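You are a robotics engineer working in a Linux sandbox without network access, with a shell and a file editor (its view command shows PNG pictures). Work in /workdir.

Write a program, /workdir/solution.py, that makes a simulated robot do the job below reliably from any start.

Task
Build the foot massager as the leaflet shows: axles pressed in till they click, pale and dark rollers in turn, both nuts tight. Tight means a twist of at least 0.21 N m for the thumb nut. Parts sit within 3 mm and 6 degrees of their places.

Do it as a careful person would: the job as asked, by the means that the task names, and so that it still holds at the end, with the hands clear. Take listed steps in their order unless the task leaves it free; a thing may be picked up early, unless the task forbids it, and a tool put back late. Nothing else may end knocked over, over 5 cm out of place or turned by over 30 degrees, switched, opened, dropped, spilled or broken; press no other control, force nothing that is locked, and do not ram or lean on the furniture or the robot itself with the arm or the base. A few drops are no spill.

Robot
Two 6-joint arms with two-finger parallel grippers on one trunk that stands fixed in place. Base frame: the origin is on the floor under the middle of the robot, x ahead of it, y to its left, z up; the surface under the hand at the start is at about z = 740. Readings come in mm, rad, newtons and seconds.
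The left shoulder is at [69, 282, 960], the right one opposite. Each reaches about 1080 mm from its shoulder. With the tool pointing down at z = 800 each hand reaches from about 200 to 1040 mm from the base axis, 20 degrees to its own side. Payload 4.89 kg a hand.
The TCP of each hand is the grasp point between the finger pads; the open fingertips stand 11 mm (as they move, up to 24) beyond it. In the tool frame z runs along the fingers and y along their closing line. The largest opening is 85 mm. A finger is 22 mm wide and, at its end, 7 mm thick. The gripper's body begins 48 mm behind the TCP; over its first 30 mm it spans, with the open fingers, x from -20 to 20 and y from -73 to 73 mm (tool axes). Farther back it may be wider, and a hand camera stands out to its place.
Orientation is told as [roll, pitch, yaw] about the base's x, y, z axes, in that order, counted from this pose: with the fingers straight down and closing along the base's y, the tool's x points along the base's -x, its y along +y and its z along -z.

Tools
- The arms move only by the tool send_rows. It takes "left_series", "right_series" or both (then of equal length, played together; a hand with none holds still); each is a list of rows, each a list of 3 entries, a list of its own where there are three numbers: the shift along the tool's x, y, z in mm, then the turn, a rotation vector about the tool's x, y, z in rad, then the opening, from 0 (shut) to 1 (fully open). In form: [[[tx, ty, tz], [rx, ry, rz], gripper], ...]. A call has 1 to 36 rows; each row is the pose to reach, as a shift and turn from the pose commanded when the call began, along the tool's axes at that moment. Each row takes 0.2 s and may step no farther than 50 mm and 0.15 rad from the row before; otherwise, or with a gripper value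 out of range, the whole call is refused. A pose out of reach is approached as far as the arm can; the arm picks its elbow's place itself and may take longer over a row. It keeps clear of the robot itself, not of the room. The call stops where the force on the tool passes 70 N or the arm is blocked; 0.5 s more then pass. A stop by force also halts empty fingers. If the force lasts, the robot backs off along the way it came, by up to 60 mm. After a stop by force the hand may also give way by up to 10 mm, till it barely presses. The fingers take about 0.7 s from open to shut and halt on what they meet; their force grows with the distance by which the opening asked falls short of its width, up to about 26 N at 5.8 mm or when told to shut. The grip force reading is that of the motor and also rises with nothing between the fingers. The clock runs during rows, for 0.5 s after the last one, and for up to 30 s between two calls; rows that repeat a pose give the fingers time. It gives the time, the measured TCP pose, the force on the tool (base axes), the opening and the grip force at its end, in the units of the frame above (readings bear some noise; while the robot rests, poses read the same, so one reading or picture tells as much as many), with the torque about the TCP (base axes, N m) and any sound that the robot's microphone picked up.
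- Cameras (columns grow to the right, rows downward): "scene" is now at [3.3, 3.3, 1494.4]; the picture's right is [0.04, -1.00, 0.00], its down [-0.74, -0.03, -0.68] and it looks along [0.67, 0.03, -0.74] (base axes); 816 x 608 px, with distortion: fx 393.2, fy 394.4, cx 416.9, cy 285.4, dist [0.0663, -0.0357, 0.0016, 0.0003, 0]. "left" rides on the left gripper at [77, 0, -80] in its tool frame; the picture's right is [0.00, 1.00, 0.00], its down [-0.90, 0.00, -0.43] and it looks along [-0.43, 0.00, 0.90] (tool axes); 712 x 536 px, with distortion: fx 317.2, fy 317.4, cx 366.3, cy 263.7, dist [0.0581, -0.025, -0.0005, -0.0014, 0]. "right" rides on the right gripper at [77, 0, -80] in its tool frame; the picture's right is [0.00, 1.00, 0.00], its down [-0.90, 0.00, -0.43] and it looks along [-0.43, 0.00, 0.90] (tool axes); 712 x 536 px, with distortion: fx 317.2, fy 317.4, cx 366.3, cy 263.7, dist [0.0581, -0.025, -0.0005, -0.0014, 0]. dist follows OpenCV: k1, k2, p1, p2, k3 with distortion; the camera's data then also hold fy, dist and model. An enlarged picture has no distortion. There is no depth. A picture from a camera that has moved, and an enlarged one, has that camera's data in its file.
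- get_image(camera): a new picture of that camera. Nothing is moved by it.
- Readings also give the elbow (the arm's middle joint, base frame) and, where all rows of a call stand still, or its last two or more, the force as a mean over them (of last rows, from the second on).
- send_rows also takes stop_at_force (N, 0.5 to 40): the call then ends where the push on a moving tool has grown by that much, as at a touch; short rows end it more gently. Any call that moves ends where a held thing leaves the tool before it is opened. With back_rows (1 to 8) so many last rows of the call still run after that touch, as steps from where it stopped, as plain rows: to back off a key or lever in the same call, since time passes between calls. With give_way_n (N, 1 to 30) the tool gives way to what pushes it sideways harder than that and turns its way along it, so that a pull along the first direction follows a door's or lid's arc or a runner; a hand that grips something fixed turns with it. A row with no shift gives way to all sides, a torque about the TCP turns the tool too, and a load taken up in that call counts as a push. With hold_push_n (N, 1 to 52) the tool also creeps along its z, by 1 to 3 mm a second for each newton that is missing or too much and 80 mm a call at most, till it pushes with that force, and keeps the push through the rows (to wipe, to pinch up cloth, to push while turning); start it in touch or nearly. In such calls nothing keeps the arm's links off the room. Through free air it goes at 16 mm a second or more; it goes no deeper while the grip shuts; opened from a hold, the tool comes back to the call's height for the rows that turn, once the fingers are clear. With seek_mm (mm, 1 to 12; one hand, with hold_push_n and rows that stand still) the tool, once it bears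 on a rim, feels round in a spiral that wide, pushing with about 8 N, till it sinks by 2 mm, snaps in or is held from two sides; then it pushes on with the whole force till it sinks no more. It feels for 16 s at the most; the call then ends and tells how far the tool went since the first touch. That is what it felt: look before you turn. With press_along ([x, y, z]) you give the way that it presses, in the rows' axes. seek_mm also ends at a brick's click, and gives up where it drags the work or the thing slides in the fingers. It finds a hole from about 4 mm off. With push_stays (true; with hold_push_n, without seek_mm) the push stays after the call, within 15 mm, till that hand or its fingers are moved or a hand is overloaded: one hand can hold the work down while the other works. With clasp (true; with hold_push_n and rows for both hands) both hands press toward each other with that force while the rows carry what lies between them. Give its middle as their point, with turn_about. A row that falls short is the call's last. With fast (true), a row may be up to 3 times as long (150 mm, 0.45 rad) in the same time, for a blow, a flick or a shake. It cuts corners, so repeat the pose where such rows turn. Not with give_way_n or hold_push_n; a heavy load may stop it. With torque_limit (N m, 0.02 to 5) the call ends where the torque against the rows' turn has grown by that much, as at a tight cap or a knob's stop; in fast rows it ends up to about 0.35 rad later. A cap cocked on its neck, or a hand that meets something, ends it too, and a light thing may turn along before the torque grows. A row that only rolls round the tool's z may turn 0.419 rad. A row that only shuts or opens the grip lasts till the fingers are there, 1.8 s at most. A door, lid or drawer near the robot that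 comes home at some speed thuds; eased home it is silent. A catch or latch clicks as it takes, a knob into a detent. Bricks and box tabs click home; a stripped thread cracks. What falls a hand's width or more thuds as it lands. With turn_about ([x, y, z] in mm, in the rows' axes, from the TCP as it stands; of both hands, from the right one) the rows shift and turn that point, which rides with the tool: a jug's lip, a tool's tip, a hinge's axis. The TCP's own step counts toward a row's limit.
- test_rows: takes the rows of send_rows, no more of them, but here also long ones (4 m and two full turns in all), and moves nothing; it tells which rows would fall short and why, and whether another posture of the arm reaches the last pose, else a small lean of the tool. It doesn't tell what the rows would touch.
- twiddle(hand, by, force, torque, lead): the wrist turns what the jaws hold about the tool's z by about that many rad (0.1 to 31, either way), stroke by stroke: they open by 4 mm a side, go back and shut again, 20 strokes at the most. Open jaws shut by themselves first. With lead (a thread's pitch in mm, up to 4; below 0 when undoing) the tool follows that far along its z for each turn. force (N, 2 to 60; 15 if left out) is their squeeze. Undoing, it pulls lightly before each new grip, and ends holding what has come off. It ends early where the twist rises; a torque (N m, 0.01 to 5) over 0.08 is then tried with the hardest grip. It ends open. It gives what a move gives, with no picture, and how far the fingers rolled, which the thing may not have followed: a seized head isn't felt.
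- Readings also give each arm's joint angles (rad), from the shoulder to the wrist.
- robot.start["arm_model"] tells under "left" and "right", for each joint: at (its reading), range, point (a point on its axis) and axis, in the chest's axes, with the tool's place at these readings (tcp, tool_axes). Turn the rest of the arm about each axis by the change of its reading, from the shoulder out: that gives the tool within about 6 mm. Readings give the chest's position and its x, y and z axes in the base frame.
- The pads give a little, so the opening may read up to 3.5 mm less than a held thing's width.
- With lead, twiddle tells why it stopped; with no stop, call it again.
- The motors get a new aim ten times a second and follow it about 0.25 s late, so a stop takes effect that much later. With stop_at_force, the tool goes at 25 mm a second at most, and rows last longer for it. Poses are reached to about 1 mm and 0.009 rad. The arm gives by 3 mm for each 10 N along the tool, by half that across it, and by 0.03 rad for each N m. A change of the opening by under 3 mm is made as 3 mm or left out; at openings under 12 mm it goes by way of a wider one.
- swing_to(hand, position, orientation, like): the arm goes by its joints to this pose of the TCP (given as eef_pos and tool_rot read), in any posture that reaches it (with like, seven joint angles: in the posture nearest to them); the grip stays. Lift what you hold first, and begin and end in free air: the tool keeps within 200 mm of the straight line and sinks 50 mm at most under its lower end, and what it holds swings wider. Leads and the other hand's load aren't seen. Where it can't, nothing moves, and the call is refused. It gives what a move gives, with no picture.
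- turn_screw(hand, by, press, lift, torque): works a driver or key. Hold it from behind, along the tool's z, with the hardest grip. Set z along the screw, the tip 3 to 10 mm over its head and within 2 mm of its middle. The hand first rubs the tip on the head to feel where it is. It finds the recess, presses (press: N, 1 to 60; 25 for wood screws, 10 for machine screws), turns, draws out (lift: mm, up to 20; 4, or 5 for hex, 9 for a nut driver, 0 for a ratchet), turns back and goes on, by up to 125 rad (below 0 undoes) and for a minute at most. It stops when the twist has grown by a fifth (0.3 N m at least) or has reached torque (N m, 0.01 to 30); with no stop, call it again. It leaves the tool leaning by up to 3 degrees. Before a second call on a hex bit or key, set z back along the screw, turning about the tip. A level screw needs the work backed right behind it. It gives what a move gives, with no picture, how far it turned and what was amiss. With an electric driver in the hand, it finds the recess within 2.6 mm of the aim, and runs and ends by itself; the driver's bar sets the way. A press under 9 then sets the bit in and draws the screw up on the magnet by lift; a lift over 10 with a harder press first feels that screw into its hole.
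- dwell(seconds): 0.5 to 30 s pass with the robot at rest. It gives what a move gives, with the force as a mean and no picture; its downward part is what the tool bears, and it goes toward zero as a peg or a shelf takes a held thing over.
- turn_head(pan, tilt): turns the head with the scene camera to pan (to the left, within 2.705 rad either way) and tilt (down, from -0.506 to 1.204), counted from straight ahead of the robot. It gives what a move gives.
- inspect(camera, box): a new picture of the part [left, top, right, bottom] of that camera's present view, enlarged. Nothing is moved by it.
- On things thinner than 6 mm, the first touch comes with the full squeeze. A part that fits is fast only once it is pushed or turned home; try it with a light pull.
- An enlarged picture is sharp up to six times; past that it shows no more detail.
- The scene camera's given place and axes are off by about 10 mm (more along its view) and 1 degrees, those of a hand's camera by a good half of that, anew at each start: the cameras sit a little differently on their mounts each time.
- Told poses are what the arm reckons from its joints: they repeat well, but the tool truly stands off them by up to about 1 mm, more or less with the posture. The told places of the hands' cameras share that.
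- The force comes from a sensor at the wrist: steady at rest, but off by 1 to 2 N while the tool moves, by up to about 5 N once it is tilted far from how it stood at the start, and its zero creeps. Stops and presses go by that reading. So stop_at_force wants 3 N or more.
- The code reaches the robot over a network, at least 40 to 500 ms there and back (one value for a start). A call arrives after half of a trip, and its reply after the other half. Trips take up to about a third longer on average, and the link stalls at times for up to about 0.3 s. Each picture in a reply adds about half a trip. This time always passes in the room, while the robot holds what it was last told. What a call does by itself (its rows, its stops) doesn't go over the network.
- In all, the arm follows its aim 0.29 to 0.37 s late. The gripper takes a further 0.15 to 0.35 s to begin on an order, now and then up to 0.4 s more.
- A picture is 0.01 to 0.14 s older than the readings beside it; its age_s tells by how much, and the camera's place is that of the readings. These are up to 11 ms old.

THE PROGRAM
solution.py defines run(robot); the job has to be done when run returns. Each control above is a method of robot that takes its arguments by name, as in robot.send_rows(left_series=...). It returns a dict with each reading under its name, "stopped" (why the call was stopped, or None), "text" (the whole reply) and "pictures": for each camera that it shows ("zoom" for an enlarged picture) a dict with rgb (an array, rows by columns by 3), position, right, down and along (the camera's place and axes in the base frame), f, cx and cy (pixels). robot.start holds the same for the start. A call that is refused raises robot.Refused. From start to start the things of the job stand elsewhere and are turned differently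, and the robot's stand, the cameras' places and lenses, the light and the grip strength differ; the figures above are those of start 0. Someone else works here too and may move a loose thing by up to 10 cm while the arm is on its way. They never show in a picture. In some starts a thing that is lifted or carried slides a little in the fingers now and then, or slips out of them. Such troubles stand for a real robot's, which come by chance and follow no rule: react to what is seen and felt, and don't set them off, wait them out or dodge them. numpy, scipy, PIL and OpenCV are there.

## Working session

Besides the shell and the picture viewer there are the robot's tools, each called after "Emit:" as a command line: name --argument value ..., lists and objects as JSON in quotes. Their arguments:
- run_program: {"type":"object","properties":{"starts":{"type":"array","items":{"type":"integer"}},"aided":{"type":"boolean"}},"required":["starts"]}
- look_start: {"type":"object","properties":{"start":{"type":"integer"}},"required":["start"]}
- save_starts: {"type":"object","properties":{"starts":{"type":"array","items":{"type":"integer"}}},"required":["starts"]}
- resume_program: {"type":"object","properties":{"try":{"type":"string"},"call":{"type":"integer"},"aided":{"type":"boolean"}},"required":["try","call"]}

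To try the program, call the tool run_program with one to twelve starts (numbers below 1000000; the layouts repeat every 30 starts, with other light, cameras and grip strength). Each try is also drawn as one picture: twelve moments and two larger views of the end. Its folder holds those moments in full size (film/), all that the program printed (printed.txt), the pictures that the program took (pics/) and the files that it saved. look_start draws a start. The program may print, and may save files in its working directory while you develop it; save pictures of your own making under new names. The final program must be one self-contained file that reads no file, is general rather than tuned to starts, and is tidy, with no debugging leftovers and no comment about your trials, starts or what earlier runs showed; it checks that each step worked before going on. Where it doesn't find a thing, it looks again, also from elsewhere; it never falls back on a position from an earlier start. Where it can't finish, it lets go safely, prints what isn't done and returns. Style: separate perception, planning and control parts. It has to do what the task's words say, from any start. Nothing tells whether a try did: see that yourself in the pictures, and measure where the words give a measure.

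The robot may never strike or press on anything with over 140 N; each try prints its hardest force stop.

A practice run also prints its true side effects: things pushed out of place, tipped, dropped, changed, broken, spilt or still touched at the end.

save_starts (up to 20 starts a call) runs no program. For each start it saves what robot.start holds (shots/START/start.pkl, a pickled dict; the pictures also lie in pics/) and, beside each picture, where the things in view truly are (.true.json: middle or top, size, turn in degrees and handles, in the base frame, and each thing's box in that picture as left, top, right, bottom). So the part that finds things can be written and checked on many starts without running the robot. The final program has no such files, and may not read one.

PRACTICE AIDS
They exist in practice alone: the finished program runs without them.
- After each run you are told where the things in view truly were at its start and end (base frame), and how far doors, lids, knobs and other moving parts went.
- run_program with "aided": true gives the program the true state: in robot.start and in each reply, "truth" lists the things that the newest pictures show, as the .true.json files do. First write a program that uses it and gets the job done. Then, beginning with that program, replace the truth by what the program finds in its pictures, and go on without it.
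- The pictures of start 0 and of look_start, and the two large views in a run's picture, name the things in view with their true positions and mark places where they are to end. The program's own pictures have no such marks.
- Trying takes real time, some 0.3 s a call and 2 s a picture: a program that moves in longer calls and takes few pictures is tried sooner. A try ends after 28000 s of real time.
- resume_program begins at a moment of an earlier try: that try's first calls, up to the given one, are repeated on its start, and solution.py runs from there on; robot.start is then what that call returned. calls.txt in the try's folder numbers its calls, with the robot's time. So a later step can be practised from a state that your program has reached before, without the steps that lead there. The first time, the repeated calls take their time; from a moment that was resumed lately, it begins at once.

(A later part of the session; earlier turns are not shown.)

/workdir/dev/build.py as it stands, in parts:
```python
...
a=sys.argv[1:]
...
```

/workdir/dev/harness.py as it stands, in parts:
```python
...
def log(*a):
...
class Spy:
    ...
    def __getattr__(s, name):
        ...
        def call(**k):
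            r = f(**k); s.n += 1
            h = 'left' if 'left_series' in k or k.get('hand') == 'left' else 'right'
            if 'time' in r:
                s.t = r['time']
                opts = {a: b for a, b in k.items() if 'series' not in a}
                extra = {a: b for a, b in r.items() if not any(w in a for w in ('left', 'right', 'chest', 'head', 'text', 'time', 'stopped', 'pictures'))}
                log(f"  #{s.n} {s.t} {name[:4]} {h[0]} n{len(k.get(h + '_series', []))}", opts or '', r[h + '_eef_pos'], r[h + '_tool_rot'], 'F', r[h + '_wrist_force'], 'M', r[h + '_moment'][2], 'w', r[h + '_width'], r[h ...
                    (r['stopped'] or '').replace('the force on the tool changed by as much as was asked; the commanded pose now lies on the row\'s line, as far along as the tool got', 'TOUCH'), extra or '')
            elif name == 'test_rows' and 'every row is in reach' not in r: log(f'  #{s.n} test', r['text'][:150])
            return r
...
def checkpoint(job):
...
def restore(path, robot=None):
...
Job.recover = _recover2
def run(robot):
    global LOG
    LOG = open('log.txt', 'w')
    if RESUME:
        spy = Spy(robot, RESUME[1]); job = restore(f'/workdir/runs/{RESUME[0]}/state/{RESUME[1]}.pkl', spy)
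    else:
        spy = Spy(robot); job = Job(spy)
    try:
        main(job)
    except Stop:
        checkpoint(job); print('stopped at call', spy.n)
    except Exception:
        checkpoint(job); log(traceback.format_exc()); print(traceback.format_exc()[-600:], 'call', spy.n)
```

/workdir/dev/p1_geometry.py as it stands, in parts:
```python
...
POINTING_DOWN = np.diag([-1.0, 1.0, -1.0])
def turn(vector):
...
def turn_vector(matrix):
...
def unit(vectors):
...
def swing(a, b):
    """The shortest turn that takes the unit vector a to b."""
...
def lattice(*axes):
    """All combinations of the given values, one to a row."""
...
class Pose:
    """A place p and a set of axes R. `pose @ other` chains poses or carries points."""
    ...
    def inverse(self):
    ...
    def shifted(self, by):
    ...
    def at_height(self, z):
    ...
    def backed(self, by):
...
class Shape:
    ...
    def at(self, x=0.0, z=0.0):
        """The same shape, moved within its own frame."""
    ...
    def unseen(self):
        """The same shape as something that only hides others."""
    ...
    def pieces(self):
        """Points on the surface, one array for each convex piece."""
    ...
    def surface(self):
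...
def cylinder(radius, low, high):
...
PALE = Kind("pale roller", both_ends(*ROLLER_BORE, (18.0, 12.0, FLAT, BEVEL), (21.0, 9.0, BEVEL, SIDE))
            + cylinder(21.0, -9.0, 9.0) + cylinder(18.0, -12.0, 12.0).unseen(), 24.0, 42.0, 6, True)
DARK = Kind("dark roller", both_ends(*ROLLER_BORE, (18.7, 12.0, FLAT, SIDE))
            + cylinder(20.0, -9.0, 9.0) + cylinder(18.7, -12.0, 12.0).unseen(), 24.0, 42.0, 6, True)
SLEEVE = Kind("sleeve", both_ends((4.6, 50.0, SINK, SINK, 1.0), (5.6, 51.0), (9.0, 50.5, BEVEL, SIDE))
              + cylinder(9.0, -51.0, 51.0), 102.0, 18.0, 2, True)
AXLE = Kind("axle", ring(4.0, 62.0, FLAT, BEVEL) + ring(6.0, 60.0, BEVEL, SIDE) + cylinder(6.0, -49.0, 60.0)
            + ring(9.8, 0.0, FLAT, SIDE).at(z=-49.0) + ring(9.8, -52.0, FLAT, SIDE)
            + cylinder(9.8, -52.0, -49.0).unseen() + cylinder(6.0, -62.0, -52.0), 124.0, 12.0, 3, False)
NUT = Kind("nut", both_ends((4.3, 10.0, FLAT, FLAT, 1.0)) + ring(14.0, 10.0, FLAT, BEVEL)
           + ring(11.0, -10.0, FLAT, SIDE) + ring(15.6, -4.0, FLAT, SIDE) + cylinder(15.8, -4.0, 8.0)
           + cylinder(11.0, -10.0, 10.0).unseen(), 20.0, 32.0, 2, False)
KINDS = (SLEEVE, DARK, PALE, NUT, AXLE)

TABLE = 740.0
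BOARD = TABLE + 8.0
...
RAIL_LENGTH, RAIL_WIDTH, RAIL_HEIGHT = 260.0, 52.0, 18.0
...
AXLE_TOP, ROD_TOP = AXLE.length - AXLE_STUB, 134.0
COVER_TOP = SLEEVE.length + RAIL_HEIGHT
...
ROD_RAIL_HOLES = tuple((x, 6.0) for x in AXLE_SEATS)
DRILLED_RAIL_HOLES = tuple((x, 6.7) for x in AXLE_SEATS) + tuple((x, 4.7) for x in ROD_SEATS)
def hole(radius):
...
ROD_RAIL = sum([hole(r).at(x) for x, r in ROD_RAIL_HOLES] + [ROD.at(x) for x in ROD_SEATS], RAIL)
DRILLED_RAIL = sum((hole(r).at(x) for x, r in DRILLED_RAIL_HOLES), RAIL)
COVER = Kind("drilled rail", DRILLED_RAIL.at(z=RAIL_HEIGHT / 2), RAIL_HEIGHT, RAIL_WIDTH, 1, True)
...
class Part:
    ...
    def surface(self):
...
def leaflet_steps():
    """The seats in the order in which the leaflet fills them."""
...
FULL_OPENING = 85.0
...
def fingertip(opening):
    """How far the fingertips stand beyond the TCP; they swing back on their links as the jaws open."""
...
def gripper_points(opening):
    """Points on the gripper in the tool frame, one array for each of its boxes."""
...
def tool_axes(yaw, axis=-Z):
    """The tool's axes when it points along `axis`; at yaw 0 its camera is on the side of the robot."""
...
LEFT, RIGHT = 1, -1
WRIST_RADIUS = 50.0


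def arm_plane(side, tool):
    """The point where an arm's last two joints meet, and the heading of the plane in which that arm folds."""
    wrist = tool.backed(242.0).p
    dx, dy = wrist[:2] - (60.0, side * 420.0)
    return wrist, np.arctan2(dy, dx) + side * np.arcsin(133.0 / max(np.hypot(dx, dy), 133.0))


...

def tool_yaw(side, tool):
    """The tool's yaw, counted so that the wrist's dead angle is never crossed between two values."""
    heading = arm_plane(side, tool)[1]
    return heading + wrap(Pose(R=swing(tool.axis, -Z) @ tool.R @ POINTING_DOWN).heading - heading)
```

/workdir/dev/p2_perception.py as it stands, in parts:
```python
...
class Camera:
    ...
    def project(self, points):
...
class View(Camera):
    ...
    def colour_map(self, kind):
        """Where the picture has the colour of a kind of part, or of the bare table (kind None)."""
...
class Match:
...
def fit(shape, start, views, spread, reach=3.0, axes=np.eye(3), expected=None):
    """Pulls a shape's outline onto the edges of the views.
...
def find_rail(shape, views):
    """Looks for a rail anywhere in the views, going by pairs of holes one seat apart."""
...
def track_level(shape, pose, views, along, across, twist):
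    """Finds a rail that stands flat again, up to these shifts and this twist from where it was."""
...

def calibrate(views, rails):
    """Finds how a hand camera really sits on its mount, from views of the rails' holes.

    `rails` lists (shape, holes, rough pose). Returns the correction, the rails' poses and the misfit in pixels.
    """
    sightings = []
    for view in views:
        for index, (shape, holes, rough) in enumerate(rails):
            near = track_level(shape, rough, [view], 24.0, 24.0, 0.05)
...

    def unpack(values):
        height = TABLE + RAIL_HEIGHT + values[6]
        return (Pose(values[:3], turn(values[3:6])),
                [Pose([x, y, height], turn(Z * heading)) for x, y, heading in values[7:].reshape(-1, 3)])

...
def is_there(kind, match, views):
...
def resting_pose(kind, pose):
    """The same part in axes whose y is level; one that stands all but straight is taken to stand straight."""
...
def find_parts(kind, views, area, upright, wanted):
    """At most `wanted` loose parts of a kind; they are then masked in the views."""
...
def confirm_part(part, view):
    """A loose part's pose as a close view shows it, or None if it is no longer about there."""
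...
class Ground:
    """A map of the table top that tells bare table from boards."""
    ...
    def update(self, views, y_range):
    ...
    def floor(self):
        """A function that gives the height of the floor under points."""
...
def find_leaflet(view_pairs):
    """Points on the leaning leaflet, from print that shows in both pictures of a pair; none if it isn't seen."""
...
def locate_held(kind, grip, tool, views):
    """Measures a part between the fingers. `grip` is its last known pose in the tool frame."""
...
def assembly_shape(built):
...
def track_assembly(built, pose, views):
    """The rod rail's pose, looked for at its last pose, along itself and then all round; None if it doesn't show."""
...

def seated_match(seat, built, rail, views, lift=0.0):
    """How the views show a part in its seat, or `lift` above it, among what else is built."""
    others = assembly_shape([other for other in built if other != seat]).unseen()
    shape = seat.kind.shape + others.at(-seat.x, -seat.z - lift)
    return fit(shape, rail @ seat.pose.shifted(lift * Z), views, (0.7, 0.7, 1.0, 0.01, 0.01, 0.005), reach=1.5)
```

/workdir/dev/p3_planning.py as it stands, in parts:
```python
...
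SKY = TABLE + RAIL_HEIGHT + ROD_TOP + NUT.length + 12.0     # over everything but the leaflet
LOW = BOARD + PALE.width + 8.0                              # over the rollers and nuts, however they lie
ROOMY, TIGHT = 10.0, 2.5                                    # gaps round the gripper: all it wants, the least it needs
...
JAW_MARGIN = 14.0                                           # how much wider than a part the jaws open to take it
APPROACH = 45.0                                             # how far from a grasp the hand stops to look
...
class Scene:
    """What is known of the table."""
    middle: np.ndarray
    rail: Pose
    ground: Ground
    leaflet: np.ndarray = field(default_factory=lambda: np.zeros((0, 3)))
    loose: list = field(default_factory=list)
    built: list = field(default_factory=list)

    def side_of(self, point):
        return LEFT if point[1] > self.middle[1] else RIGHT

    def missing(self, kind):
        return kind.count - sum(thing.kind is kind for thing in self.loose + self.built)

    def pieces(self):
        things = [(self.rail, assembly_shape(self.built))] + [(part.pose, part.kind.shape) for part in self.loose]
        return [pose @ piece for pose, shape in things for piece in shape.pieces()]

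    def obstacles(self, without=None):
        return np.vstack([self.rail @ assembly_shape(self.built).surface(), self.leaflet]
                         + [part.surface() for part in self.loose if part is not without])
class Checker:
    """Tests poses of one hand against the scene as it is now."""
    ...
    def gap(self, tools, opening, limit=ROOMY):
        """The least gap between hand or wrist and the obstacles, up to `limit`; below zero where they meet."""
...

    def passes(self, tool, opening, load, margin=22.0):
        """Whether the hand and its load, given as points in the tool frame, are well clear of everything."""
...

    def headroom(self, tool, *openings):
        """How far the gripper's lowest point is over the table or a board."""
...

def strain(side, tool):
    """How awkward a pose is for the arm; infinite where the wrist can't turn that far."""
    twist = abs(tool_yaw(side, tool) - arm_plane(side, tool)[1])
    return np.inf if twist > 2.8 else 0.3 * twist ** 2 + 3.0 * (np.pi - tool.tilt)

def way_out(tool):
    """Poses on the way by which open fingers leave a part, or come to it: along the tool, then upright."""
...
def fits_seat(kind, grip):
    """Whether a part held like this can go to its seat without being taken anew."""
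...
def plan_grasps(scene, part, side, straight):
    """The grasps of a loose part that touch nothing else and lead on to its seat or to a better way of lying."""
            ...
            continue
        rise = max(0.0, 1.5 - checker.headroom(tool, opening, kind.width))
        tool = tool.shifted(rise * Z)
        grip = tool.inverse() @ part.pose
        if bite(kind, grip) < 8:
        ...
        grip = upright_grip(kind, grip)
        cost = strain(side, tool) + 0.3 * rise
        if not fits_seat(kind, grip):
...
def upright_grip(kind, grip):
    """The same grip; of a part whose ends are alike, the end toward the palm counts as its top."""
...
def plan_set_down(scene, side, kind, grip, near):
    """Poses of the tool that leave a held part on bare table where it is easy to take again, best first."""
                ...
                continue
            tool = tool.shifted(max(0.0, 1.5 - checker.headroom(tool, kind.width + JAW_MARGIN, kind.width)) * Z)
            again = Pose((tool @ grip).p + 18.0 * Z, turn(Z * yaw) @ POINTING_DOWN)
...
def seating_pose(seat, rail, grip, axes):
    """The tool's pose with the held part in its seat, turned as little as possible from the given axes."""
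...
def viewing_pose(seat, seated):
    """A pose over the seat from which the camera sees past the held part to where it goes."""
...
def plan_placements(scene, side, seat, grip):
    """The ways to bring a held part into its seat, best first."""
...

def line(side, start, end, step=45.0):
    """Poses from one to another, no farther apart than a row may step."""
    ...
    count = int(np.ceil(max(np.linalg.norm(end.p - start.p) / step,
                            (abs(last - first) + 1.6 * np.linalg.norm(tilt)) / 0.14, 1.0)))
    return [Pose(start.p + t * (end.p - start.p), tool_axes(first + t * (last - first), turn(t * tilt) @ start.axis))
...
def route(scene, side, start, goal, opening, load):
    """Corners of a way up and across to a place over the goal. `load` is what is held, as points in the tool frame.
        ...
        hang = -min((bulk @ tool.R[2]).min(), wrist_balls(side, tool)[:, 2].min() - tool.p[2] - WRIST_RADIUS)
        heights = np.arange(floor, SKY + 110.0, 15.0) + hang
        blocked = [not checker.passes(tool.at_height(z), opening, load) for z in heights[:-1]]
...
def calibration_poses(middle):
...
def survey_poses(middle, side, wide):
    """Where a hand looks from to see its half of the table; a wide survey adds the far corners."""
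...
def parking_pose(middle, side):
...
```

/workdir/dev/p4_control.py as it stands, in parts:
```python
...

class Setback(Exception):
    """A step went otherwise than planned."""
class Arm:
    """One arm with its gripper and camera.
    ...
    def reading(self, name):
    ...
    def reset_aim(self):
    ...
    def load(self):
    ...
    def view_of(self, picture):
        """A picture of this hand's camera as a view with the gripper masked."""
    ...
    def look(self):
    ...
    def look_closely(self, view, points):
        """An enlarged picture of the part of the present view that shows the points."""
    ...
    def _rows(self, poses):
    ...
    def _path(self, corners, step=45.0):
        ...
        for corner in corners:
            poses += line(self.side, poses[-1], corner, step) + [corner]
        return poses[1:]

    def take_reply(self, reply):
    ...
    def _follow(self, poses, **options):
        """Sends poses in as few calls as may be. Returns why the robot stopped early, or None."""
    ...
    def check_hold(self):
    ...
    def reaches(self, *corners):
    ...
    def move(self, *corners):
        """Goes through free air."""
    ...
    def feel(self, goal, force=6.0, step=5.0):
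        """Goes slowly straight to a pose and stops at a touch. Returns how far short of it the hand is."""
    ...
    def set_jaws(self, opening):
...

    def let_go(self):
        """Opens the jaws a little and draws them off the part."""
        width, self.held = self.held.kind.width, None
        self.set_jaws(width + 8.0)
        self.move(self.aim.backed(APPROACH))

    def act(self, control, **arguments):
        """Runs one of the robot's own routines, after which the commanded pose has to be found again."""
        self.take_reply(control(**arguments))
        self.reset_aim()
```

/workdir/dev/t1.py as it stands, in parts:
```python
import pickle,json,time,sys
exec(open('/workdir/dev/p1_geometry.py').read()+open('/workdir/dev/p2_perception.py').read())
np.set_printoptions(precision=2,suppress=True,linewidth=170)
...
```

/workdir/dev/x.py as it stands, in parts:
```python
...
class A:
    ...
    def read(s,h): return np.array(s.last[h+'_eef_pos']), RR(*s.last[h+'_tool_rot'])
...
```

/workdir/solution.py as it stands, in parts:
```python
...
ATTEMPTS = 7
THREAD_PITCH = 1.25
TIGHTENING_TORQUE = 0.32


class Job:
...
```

View /workdir/v/m1.png

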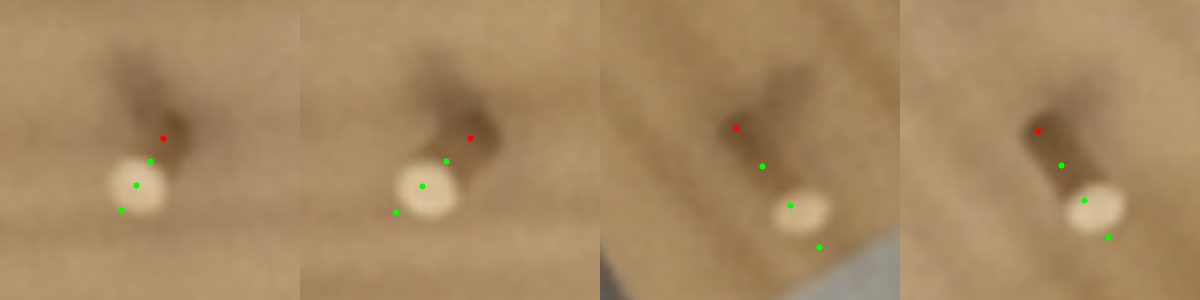

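```bash
cd /workdir; python3 - <<'E'
p='dev/p1_geometry.py'; s=open(p).read()
s=s.replace('''KINDS = (SLEEVE, DARK, PALE, NUT, AXLE)
''','''KINDS = (SLEEVE, DARK, PALE, NUT, AXLE)
STANDS = {SLEEVE: cylinder(4.0, 0.0, 22.0), AXLE: cylinder(11.0, 0.0, 11.0)}    # what they stand on, on the boards
''')
s=s.replace('''WRIST_RADIUS = 50.0
''','''WRIST_RADIUS = 50.0
ARM_LENGTH = 808.0


def shoulder(side):
    return np.array([60.0, side * 420.0, 960.0])
''')
s=s.replace("dx, dy = wrist[:2] - (60.0, side * 420.0)","dx, dy, _ = wrist - shoulder(side)")
s=s.replace('''def tool_yaw(side, tool):''','''def within_reach(side, tool):
    """The same pose, drawn in toward the shoulder if the arm is too short for it."""
    wrist, heading = arm_plane(side, tool)
    ahead = turn(Z * heading) @ X
    stretch = wrist + 100.0 * unit(np.cross(np.cross(Z, ahead), tool.axis)) - shoulder(side)
    return tool.shifted(-max(0.0, stretch @ ahead - np.sqrt(max(ARM_LENGTH ** 2 - stretch[2] ** 2, 0.0))) * ahead)


def tool_yaw(side, tool):''')
open(p,'w').write(s)

p='dev/p2_perception.py'; s=open(p).read()
old=s[s.index("def calibrate("):s.index("    def unpack(values):")]
new='''def sight_holes(views, rails):
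    """The rails' holes that show clearly, each as (view, index of the rail, place along it, pixel)."""
    sightings = []
    for view in views:
        for index, (shape, holes, rough) in enumerate(rails):
            near = track_level(shape, rough, [view], 24.0, 24.0, 0.05)
            pose = fit(shape, near.pose, [view], (30, 30, 8, 0.01, 0.01, 0.3)).pose
            for x, radius in holes:
                match = fit(hole(radius), pose @ Pose(x * X), [view], (3, 3, 0.01, 1e-4, 1e-4, 1e-4), reach=2.0)
                if match.seen == 1.0 and match.support > 0.75:
                    sightings.append((view, index, x, view.project(match.pose.p)))
    return sightings


def calibrate(views, rails):
    """Finds how a hand camera really sits on its mount, from views of the rails' holes, and corrects the views.

    `rails` lists (shape, holes, rough pose). Returns the correction, the rails' poses and the misfit in pixels.
    """
    sightings = sight_holes(views, rails)

'''
s=s.replace(old,new)
old=s[s.index("def seated_match("):]
new='''def seated_match(seat, built, rail, views):
    """How the views show a part in its seat, among what else is built. A nut may still be high on its rod."""
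    others = assembly_shape([other for other in built if other != seat]).unseen()
    matches = [fit(seat.kind.shape + others.at(-seat.x, -seat.z - lift), rail @ seat.pose.shifted(lift * Z), views,
                   (0.7, 0.7, 1.0, 0.01, 0.01, 0.005), reach=1.5)
               for lift in ((0.0, 2.0, 4.0, 6.0, 8.0) if seat.kind is NUT else (0.0,))]
    return max(matches, key=lambda match: match.support)
'''
s=s.replace(old,new); open(p,'w').write(s)

p='dev/p3_planning.py'; s=open(p).read()
s=s.replace("LOW = BOARD + PALE.width + 8.0                              # over the rollers and nuts, however they lie",
            "LOW = BOARD + 28.0                                          # the least height at which a part is carried")
s=s.replace('''    leaflet: np.ndarray = field(default_factory=lambda: np.zeros((0, 3)))
''','''    fixed: np.ndarray = field(default_factory=lambda: np.zeros((0, 3)))     # points on the leaflet and the stands
''').replace(".surface(), self.leaflet]",".surface(), self.fixed]").replace("margin=22.0","margin=18.0").replace("SKY + 110.0, 15.0","SKY + 110.0, 12.0")
s=s.replace('''    """How awkward a pose is for the arm; infinite where the wrist can't turn that far."""
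    twist = abs(tool_yaw(side, tool) - arm_plane(side, tool)[1])
    return np.inf if twist > 2.8 else''','''    """How awkward a pose is for the arm; infinite where it can't reach or turn that far."""
    twist = abs(tool_yaw(side, tool) - arm_plane(side, tool)[1])
    if twist > 2.8 or any((within_reach(side, pose).p != pose.p).any() for pose in (tool, tool.backed(APPROACH))):
        return np.inf
    return''')
s=s.replace('''def line(side, start, end, step=45.0):''','''def steadying_poses(rail, side):
    """Grips across the end of the drilled rail on a hand's own side, leaning away from the other hand."""
    outward, yaw = side * rail.R[:, 0], rail.heading + np.pi * (side == LEFT)
    pad = rail @ (side * 112.0, 0.0, COVER_TOP - RAIL_HEIGHT / 2)
    return [Pose(pad, tool_axes(yaw, -np.cos(lean) * Z - np.sin(lean) * outward)).backed(fingertip(RAIL_WIDTH) - 6.0)
            for lean in (0.3, 0.15, 0.0)]


def turning_pose(rail, seat, height, yaw):
    """The tool's pose for turning a nut whose middle is at that height."""
    middle = rail @ seat.pose
    return Pose((*middle.p[:2], max(height, middle.p[2])), tool_axes(yaw)).backed(fingertip(NUT.width) - 7.0)


def line(side, start, end, step=45.0, angle=0.14):''').replace("np.linalg.norm(tilt)) / 0.14, 1.0)","np.linalg.norm(tilt)) / angle, 1.0)")
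open(p,'w').write(s)

p='dev/p4_control.py'; s=open(p).read()
s=s.replace('''            poses += line(self.side, poses[-1], corner, step) + [corner]
''','''            for pose in line(self.side, poses[-1], corner, step) + [corner]:
                poses += line(self.side, poses[-1], within_reach(self.side, pose), step + 4.0, 0.148)
''')
old=s[s.index("    def let_go(self):"):]
new='''    def let_go(self):
        """Opens the jaws a little and draws them off what they were round."""
        self.held = None
        self.set_jaws(max(self.opening, float(self.reading("width")) + 9.0))
        self.move(self.aim.backed(APPROACH))

    def seek(self):
        """Feels round in a small spiral until the held part sinks into place."""
        self.take_reply(self.robot.send_rows(**self._rows([self.aim] * 3), hold_push_n=8.0, seek_mm=3.0))
        self.reset_aim()
        self.check_hold()

    def twiddle(self, by, torque):
        """Screws down the nut between the jaws, which end open. Returns whether the twist stopped it."""
        self.held = None
        self.take_reply(self.robot.twiddle(hand=self.name, by=by, force=15.0, torque=torque, lead=THREAD_PITCH))
        self.reset_aim()
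        self.opening = float(self.reading("width"))
        return bool(self.reply["stopped"])

    def resists(self, torque):
        """Whether what is between the jaws bears that twist within a small turn."""
        self.set_jaws(0.0)
        stop = self._follow([self.aim @ Pose(R=turn(Z * a)) for a in np.arange(1, 16) * 0.02], torque_limit=torque)
        self.reset_aim()
        return "torque grew" in (stop or "")
'''
s=s.replace(old,new)
s=s.replace('''class Setback(Exception):''','''THREAD_PITCH = 1.25


class Setback(Exception):''')
open(p,'w').write(s)
E
cat > dev/p5_job.py <<'E'


# ======================================================================================================
# The job
# ======================================================================================================

ATTEMPTS = 12
TIGHTENING_TORQUE, PROOF_TORQUE = 0.32, 0.27    # N m; a nut counts as tight from 0.21


class Job:
    def __init__(self, robot):
        self.robot = robot
        self.arms = {side: Arm(robot, side) for side in (RIGHT, LEFT)}
        self.first_views = [arm.view_of(robot.start["pictures"][arm.name]) for arm in self.arms.values()]
        self.scene = None
        self.working = None     # the arm whose turn it is
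        self.out = set()        # the sides whose arms are out over the table
        self.secured = set()    # axles that have clicked and nuts that are tight

    # ------------------------------------------------------------------------------------- getting about

    def take_turn(self, side):
        """Gives the table to one arm; the other one parks."""
        if -side in self.out:
            self.park(self.arms[-side])
        self.out.add(side)
        self.working = self.arms[side]
        return self.working

    def park(self, arm):
        self.travel(arm, parking_pose(self.scene.middle, arm.side), FULL_OPENING)
        self.out.discard(arm.side)

    def way_to(self, arm, goal):
        opening = arm.held.kind.width if arm.held else FULL_OPENING
        return route(self.scene, arm.side, arm.aim, goal, opening, arm.load())

    def travel(self, arm, goal, opening=None):
        """Up, across, and carefully down to a pose; the jaws change on the way across."""
        corners = self.way_to(arm, goal)
        if arm.held:
            corners.insert(0, arm.aim.shifted(np.clip(corners[0].p[2] - arm.aim.p[2], 0.0, 14.0) * Z))
        if opening is not None and opening != arm.opening:
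            arm.move(*corners[:-1])
            corners, arm.opening = corners[-1:], opening
        arm.move(*corners)
        if arm.aim.p[2] > goal.p[2] + 1.0 and arm.feel(goal) > 0.0:
            raise Setback("something was in the hand's way")

    def can_travel(self, arm, goal, *further):
        return arm.reaches(*self.way_to(arm, goal), goal, *further)

    # ------------------------------------------------------------------------------------ looking around

    def find_rails(self):
        """Rough poses of the rod rail and the drilled rail, seen from where the hands start or from elsewhere."""
        shapes = (ROD_RAIL, DRILLED_RAIL)
        views, self.first_views = self.first_views, []
        matches = [find_rail(shape, views) for shape in shapes]
        for side, x, y in ((RIGHT, 600.0, -60.0), (RIGHT, 720.0, -140.0), (LEFT, 600.0, 120.0), (LEFT, 720.0, 200.0)):
            if min(match.support for match in matches) > 0.7:
                break
            for arm, goal in ((self.arms[-side], parking_pose(np.zeros(3), -side)),
                              (self.arms[side], Pose((x, y, 1080.0), tool_axes(0.0)))):
                arm.move(arm.aim.at_height(goal.p[2]), goal)
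            views = [self.arms[side].look()]
            matches = [max(match, find_rail(shape, views), key=lambda m: m.support)
                       for shape, match in zip(shapes, matches)]
        if min(match.support for match in matches) < 0.5:
            raise Setback("the rails are not to be seen")
        return [match.pose for match in matches]

    def get_bearings(self):
        """Finds the rails, measures on them how each camera sits, and finds the loose parts."""
        rail, cover = self.find_rails()
        rail = rail if rail.R[1, 0] > 0 else rail @ Pose(R=turn(Z * np.pi))
        middle = np.array([*(rail.p + cover.p)[:2] / 2, TABLE])
        self.scene = scene = Scene(middle, rail, Ground(middle))
        self.out, views = {LEFT, RIGHT}, {}
        for side in (RIGHT, LEFT):
            arm, sights = self.take_turn(side), []
            for pose in calibration_poses(middle):
                self.travel(arm, pose)
                sights.append(arm.look())
            for _ in range(2):
                correction, (scene.rail, cover), misfit = calibrate(
                    sights, [(ROD_RAIL, ROD_RAIL_HOLES, scene.rail), (DRILLED_RAIL, DRILLED_RAIL_HOLES, cover)])
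            if misfit > 0.6:
                raise Setback(f"the {arm.name} camera's pictures of the rails disagree")
            arm.correction = correction
            views[side] = self.photograph(side, wide=False)
        scene.loose = [Part(COVER, cover.shifted(-RAIL_HEIGHT / 2 * Z))]
        leaflet = find_leaflet([(shots[0], shots[k]) for shots in views.values() for k in (1, 3)])
        self.find_loose(views)
        scene.fixed = np.vstack([leaflet] + [STANDS[part.kind].surface() + (*part.pose.p[:2], BOARD)
                                             for part in scene.loose if part.kind in STANDS and part.pose.tilt < 0.1])

    def photograph(self, side, wide):
        arm, views = self.take_turn(side), []
        for pose in survey_poses(self.scene.middle, side, wide):
            self.travel(arm, pose, FULL_OPENING)
            views.append(arm.look())
        return views

    def find_loose(self, views):
        """Adds to the scene those of the missing parts that show in each side's views."""
        scene, all_views = self.scene, sum(views.values(), [])
        x, y = scene.middle[:2]
        for view in all_views:
            view.colour_map(None)
            view.cover(scene.pieces())
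        if scene.missing(COVER):
            match = find_rail(DRILLED_RAIL, all_views)
            if match.support > 0.6:
                scene.loose.append(Part(COVER, match.pose.shifted(-RAIL_HEIGHT / 2 * Z)))
                for view in all_views:
                    view.cover(scene.pieces())
        for upright in (True, False):
            for kind in KINDS:
                for side, shots in views.items():
                    area = ((x - 260.0, x + 440.0), (y - 40.0 * side, y + 680.0 * side))
                    if scene.missing(kind):
                        found = find_parts(kind, shots, area, upright and kind is not NUT, scene.missing(kind))
                        scene.loose += found
                        for view in views.get(-side, []):
                            view.cover(part.pose @ piece for part in found for piece in part.kind.shape.pieces())
        for side, shots in views.items():
            scene.ground.update(shots, (y, y + 700.0 * side))

    def take_stock(self, seat):
        """Looks the table over anew, ever more widely, until every part is accounted for."""
        scene, first = self.scene, self.working.side
        for side, wide in ((first, False), (-first, False), (-first, True), (first, True)):
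            views = self.photograph(side, wide)
            if self.find_seated(seat, views[:1]) and seat not in scene.built:
                scene.built.append(seat)
            scene.loose = [part for part in scene.loose
                           if part.kind is not COVER and scene.side_of(part.pose.p) != side]
            self.find_loose({side: views})
            if not any(scene.missing(kind) for kind in (*KINDS, COVER)):
                return

    def find_seated(self, seat, views):
        """Finds the assembly again, and returns the pose of the part in that seat, or None if it is empty."""
        scene = self.scene
        others = [other for other in scene.built if other != seat]
        rail = track_assembly(others + [seat], scene.rail, views) or track_assembly(others, scene.rail, views)
        scene.rail = rail or scene.rail
        match = seated_match(seat, others, scene.rail, views)
        return match.pose if is_there(seat.kind, match, views) else None

    # ------------------------------------------------------------------------------------ handling parts

    def choose_grasp(self, kind):
        """The best grasp in reach of any loose part of a kind; the arm at work goes on if it can."""
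        scene = self.scene
        parts = [part for part in scene.loose if part.kind is kind]
        for straight in (True, False):
            grasps = []
            for part in parts:
                near_middle = abs(part.pose.p[1] - scene.middle[1]) < 120.0
                for side in (RIGHT, LEFT) if near_middle else (scene.side_of(part.pose.p),):
                    for grasp in plan_grasps(scene, part, side, straight):
                        grasp.cost += 8.0 * (side != self.working.side)
                        grasps.append(grasp)
            for grasp in sorted(grasps, key=lambda grasp: grasp.cost)[:25]:
                if self.can_travel(self.take_turn(grasp.side), grasp.tool.backed(APPROACH), grasp.tool):
                    return grasp
        raise Setback(f"no {kind.name} can be taken" if parts else f"no {kind.name} is to be seen")

    def pick(self, grasp):
        """Takes a loose part, after a last look at it."""
        arm, part, kind = self.working, grasp.part, grasp.part.kind
        self.travel(arm, grasp.tool.backed(APPROACH), kind.width + JAW_MARGIN)
        seen = confirm_part(part, arm.look())
        if seen is None:
            raise Setback(f"the {kind.name} is no longer where it was")
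        part.pose = seen
        tool = Checker(self.scene, arm.side).off_the_floor(grasp.tool, kind)
        arm.move(tool.backed(APPROACH - 15.0))
        if arm.feel(tool) > 3.0:
            raise Setback(f"the fingers met something on their way to the {kind.name}")
        arm.set_jaws(0.0)
        self.scene.loose.remove(part)
        grip = upright_grip(kind, arm.aim.inverse() @ part.pose)
        arm.held = Part(kind, Pose(grip.p * (1, 0, 1), swing(grip.axis, unit(grip.axis * (1, 0, 1))) @ grip.R))
        arm.check_hold()

    def set_down(self, arm):
        """Leaves the held part on bare table, as nearly upright as the grip allows."""
        kind, grip = arm.held.kind, arm.held.pose
        for tool in plan_set_down(self.scene, arm.side, kind, grip, arm.aim)[:12]:
            if self.can_travel(arm, tool.shifted(12.0 * Z), tool):
                break
        else:
            raise Setback(f"there is no room to put the {kind.name} down")
        self.travel(arm, tool.shifted(12.0 * Z))
        arm.feel(tool.shifted(-1.5 * Z), force=4.0, step=2.5)
        pose = arm.aim @ grip
        if kind is not COVER:
            pose = resting_pose(kind, Pose(pose.p, swing(Z, Z if pose.tilt < 0.45 else pose.axis)))
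        arm.let_go()
        self.scene.loose.append(Part(kind, pose.shifted((TABLE - (pose @ kind.shape.surface())[:, 2].min()) * Z)))

    def measure(self, seat):
        """Measures the held part and the assembly in the same pictures."""
        arm, scene, held = self.working, self.scene, self.working.held
        views = [arm.look()]
        if seat.kind is not COVER:
            mouth = scene.rail @ (seat.pose.p + (seat.stroke - seat.kind.length / 2) * Z)
            around = mouth + lattice((-14.0, 14.0), (-14.0, 14.0), [0.0])
            views.append(arm.look_closely(views[0], np.vstack([arm.tool @ held.surface(), around])))
        match = locate_held(held.kind, held.pose, arm.tool, views)
        if match.support < 0.4:
            raise Setback(f"the {held.kind.name} doesn't sit in the hand as it should")
        held.pose = arm.tool.inverse() @ match.pose
        for view in views:
            view.cover(match.pose @ piece for piece in held.kind.shape.pieces())
        rail = track_assembly(scene.built, scene.rail, views)
        if rail is None:
            raise Setback("the rod rail is not where it was")
        scene.rail = rail

    def line_up(self, seat):
        """Brings the held part over its seat, in line with it. Returns the seated pose to command, and the plan."""
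        arm, scene = self.working, self.scene
        plan = None
        for _ in range(5):
            if not fits_seat(seat.kind, arm.held.pose):
                raise Setback(f"the {seat.kind.name} has shifted in the fingers")
            if plan is None:
                plans = plan_placements(scene, arm.side, seat, arm.held.pose)[:8]
                plan = next((p for p in plans if self.can_travel(arm, viewing_pose(seat, p.seated), p.seated)), None)
                if plan is None:
                    raise Setback(f"the hand can't get at the place of the {seat}")
                self.travel(arm, viewing_pose(seat, plan.seated))
            self.measure(seat)
            wanted = seating_pose(seat, scene.rail, arm.held.pose, arm.tool.R)
            error = turn_vector(wanted.R @ arm.tool.R.T)
            if np.linalg.norm(wanted.p - plan.seated.p) > 20.0 or np.linalg.norm(error) > 0.15:
                plan = None
            elif np.linalg.norm(error) > (0.012 if seat.kind.slender else 0.005 if seat.kind is COVER else 0.04):
                arm.move(viewing_pose(seat, Pose(wanted.p, turn(error) @ arm.aim.R)))
            else:
                foot = arm.held.pose @ (-seat.kind.length / 2 * Z)
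                return Pose(wanted @ foot - arm.tool.R @ foot, arm.aim.R), plan
        raise Setback(f"the {seat.kind.name} won't line up")

    def insert(self, seat):
        """Puts the held part into its seat and lets it go. An axle is pressed in, a nut started on its thread."""
        arm, kind = self.working, seat.kind
        for _ in range(3):
            seated, plan = self.line_up(seat)
            start = seated.shifted((seat.stroke + 8.0) * Z)
            arm.move(*([start.at_height(arm.aim.p[2])] if kind is COVER else []), start)
            arm.sounds = ""
            arm.feel(seated.shifted((plan.short or -3.0) * Z), force=7.0, step=2.5 if seat.stroke < 35.0 else 5.0)
            deep_enough = seated.p[2] + plan.short + (10.5 if kind is NUT else 4.0)
            if arm.aim.p[2] > deep_enough and kind in (AXLE, SLEEVE, COVER):
                arm.seek()
            if arm.aim.p[2] <= deep_enough:
                break
            arm.move(arm.aim.at_height(start.p[2]))
        else:
            raise Setback(f"the {seat} won't go in")
        if kind is AXLE:
            arm.feel(arm.aim.at_height(seated.p[2] - 12.0), force=30.0, step=2.0)
            if "snap" in arm.sounds:
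                self.secured.add(seat)
        elif kind is NUT:
            arm.twiddle(6.0, torque=0.06)
        arm.let_go()

    def fill(self, seat):
        """Fetches a part for a seat, taking it anew as often as its way of lying needs."""
        for _ in range(5):
            self.pick(self.choose_grasp(seat.kind))
            if fits_seat(seat.kind, self.working.held.pose):
                self.insert(seat)
                if not self.find_seated(seat, [self.working.look()]):
                    raise Setback(f"the {seat} doesn't show in its place")
                self.scene.built.append(seat)
                return
            self.set_down(self.working)
        raise Setback(f"the {seat.kind.name} can't be taken the right way")

    # ---------------------------------------------------------------------------------- making parts fast

    def press_home(self, seat):
        """Presses on an axle that hasn't clicked, with the shut fingertips."""
        arm, rail = self.working, self.scene.rail
        top = Pose(rail @ (seat.x, 0.0, AXLE_TOP), tool_axes(rail.heading + np.pi * (arm.side == LEFT)))
        top = top.backed(fingertip(0.0))
        self.travel(arm, top.backed(25.0), 0.0)
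        arm.sounds = ""
        arm.feel(top.backed(-20.0), force=40.0, step=2.0)
        arm.move(top.backed(25.0))
        if "snap" not in arm.sounds:
            raise Setback(f"the {seat} doesn't click")

    def steady_frame(self, arm, seat):
        """Takes hold of the drilled rail's end, so that the frame can't turn along with the far nut."""
        def best_hold():
            checker = Checker(self.scene, arm.side)
            holds = steadying_poses(self.scene.rail, arm.side)
            return max(holds, key=lambda tool: (strain(arm.side, tool) < np.inf, checker.gap(way_out(tool), opening, 5.0)))

        opening = RAIL_WIDTH + JAW_MARGIN
        for _ in range(3):
            self.travel(arm, best_hold().backed(APPROACH), opening)
            self.find_seated(seat, [arm.look()])
            if np.linalg.norm(best_hold().backed(APPROACH).p - arm.aim.p) < 5.0:
                break
        hold = best_hold()
        arm.move(hold.backed(APPROACH - 10.0))
        if arm.feel(hold) > 3.0:
            raise Setback("the fingers met something on their way to the frame")
        arm.set_jaws(0.0)
        if abs(arm.reading("width") - RAIL_WIDTH) > 4.0:
            raise Setback("the frame is not in the hand")

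    def tighten(self, seat):
        """One hand steadies the frame while the other screws a nut down, and then tries its twist."""
        side = LEFT if seat.x > 0 else RIGHT
        self.steady_frame(self.take_turn(-side), seat)
        arm = self.working = self.arms[side]
        self.out.add(side)
        scene, yaw = self.scene, self.scene.rail.heading + np.pi * (side == LEFT)
        self.travel(arm, turning_pose(scene.rail, seat, 0.0, yaw).backed(APPROACH), NUT.width + JAW_MARGIN)
        nut = self.find_seated(seat, [arm.look()])
        if nut is None:
            scene.built.remove(seat)
            raise Setback(f"the {seat} is not on its rod")
        grip = turning_pose(scene.rail, seat, nut.p[2], yaw)
        arm.move(grip.backed(25.0))
        if arm.feel(grip) > 3.0:
            raise Setback(f"the fingers met something on their way to the {seat}")
        for _ in range(6):
            if arm.twiddle(15.0, TIGHTENING_TORQUE):
                break
            middle = arm.aim.backed(7.0 - fingertip(NUT.width)).p[2]
            arm.move(turning_pose(scene.rail, seat, middle, tool_yaw(side, arm.aim)))
        tight = arm.resists(PROOF_TORQUE)
        arm.let_go()
        nut = self.find_seated(seat, [arm.look()])
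        self.arms[-side].let_go()
        if not tight or nut is None or (scene.rail.inverse() @ nut.p)[2] > seat.z + 2.5:
            raise Setback(f"the {seat} is not tight")

    # ----------------------------------------------------------------------------------- the whole task

    def complete(self, seat):
        if seat not in self.scene.built:
            self.fill(seat)
        if seat.kind in (AXLE, NUT) and seat not in self.secured:
            (self.press_home if seat.kind is AXLE else self.tighten)(seat)
            self.secured.add(seat)

    def free_hands(self):
        """Puts down or lets go whatever the hands have, and draws them back."""
        for arm in (self.arms[side] for side in self.out):
            if arm.held:
                self.set_down(arm)
            elif arm.aim.p[2] < SKY + 20.0:
                arm.let_go()

    def recover(self, seat):
        self.free_hands()
        self.take_stock(seat)

    def keep_trying(self, step, remedy=None):
        """Runs a step until it works, with a remedy after each setback."""
        for attempt in range(ATTEMPTS):
            try:
                if attempt and remedy:
                    remedy()
                return step()
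            except (Setback, self.robot.Refused) as setback:
                print(f"Setback: {setback}.")
        raise Setback("there were too many setbacks")

    def withdraw(self):
        self.free_hands()
        for side in list(self.out):
            self.park(self.arms[side])

    def run(self):
        if self.scene is None:
            self.keep_trying(self.get_bearings)
        for seat in leaflet_steps():
            self.keep_trying(lambda: self.complete(seat), lambda: self.recover(seat))
        self.keep_trying(self.withdraw)
E
python3 - <<'E'
p='/workdir/dev/p3_planning.py'; s=open(p).read()
old=s[s.index("    def headroom("):s.index("def strain(")]
new='''    def off_the_floor(self, tool, kind):
        """The same pose, raised if the fingers would touch the table or a board while they work on a part."""
        points = tool @ np.vstack(gripper_points(kind.width + JAW_MARGIN) + gripper_points(kind.width))
        return tool.shifted(max(0.0, 1.5 - (points[:, 2] - self.floor(points)).min()) * Z)


'''
s=s.replace(old,new)
s=s.replace('''        rise = max(0.0, 1.5 - checker.headroom(tool, opening, kind.width))
        tool = tool.shifted(rise * Z)
''','''        height, tool = tool.p[2], checker.off_the_floor(tool, kind)
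''').replace("cost = strain(side, tool) + 0.3 * rise","cost = strain(side, tool) + 0.3 * (tool.p[2] - height) + np.linalg.norm(tool.p - scene.rail.p) / 200")
s=s.replace("tool = tool.shifted(max(0.0, 1.5 - checker.headroom(tool, kind.width + JAW_MARGIN, kind.width)) * Z)","tool = checker.off_the_floor(tool, kind)")
open(p,'w').write(s)
p='/workdir/dev/harness.py'; s=open(p).read()
s=s.replace('''def run(robot):''','''_tighten = Job.tighten
def _tighten2(s, seat):
    log(f'== tighten {seat} (call {s.robot.n}, t {s.robot.t})'); checkpoint(s); return _tighten(s, seat)
Job.tighten = _tighten2
def run(robot):''')
s=s.replace("print(traceback.format_exc()[-600:], 'call', spy.n)","print(traceback.format_exc()[-300:], 'call', spy.n)")
s=s.replace("if 'series' not in a}","if 'series' not in a and a != 'hand'}")
s=s.replace("'M', r[h + '_moment'][2]","'M', r[h + '_moment'][2]")
open(p,'w').write(s)
E
cat > dev/m2.py <<'E'
ATTEMPTS = 6
def main(job):
    job.keep_trying(job.get_bearings)
    for seat in leaflet_steps()[15:]:
        job.keep_trying(lambda: job.complete(seat), lambda: job.recover(seat))
    job.withdraw()
E
python3 dev/build.py dev/m2.py; python3 -m pyflakes solution.py 2>&1 | head; grep -n "headroom\|\.leaflet\|shows_in_seat\|\.act(" solution.py
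cat > /tmp/a.py <<'E'
exec(open('/workdir/dev/t4.py').read())
S=leaflet_steps()
for run,c in (('014_start0',91),('014_start2',93)):
    job=restore(run,c); sc=job.scene; sc.fixed=sc.leaflet; sc.built.append(S[-2]); sc.built.append(S[-1])
    for side in (LEFT,RIGHT):
        ch=Checker(sc,side)
        print([(t.p.round(),round(strain(side,t),1),round(ch.gap(way_out(t),66),1)) for t in steadying_poses(sc.rail,side)])
        arm=job.arms[side]; arm.aim=parking_pose(sc.middle,side); g=steadying_poses(sc.rail,side)[0].backed(45)
        P=arm._path(job.way_to(arm,g)); print(len(P),max(np.linalg.norm(a.p-b.p) for a,b in zip(P,P[1:])),max(np.linalg.norm(turn_vector(a.R.T@b.R)) for a,b in zip(P,P[1:])))
arm=job.arms[RIGHT]; arm.aim=Pose([725.5, -510.1, 788.4],Rotation.from_euler('xyz',[0.0, 0.956, -0.45]).as_matrix()@POINTING_DOWN)
P=arm._path(job.way_to(arm,survey_poses(sc.middle,RIGHT,False)[0])); print([p.p.round().tolist() for p in P],max(np.linalg.norm(a.p-b.p) for a,b in zip(P,P[1:])),max(np.linalg.norm(turn_vector(a.R.T@b.R)) for a,b in zip(P,P[1:])))
E
python3 /tmp/a.py
```

```text
python3.13: No module named pyflakes
[(array([660., 130., 884.]), np.float64(1.5), np.float64(7.0)), (array([660., 128., 884.]), np.float64(1.0), np.float64(7.0)), (array([660., 125., 884.]), np.float64(0.5), np.float64(7.0))]
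16 27.756966422506018 0.10738478403209273
[(array([ 657., -103.,  883.]), np.float64(1.5), np.float64(7.0)), (array([ 657., -101.,  884.]), np.float64(1.0), np.float64(7.0)), (array([657., -99., 884.]), np.float64(0.5), np.float64(7.0))]
16 26.623311551145505 0.10583702337727556
[(array([714.,  42., 884.]), np.float64(1.1), np.float64(7.0)), (array([715.,  40., 884.]), np.float64(0.6), np.float64(7.0)), (array([716.,  38., 884.]), np.float64(0.1), np.float64(7.0))]
12 40.22796776646198 0.09865296916167875
[(array([ 831., -159.,  884.]), np.float64(2.1), np.float64(7.0)), (array([ 830., -157.,  884.]), np.float64(1.6), np.float64(7.0)), (array([ 829., -155.,  884.]), np.float64(1.1), np.float64(7.0))]
20 28.40425512712192 0.11157792958836647
[[726.0, -510.0, 827.0], [726.0, -510.0, 866.0], [723.0, -509.0, 904.0], [715.0, -506.0, 943.0], [704.0, -502.0, 981.0], [692.0, -497.0, 1020.0], [692.0, -497.0, 1020.0], [694.0, -477.0, 1020.0], [697.0, -457.0, 1020.0], [700.0, -437.0, 1020.0], [702.0, -417.0, 1020.0], [705.0, -397.0, 1020.0], [708.0, -377.0, 1020.0], [710.0, -357.0, 1020.0], [713.0, -337.0, 1020.0], [715.0, -317.0, 1020.0], [718.0, -297.0, 1020.0], [721.0, -277.0, 1020.0], [723.0, -257.0, 1020.0], [726.0, -236.0, 1020.0], [728.0, -216.0, 1020.0], [731.0, -196.0, 1020.0], [731.0, -196.0, 1020.0]] 40.803769068128304 0.0704388607747842
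```

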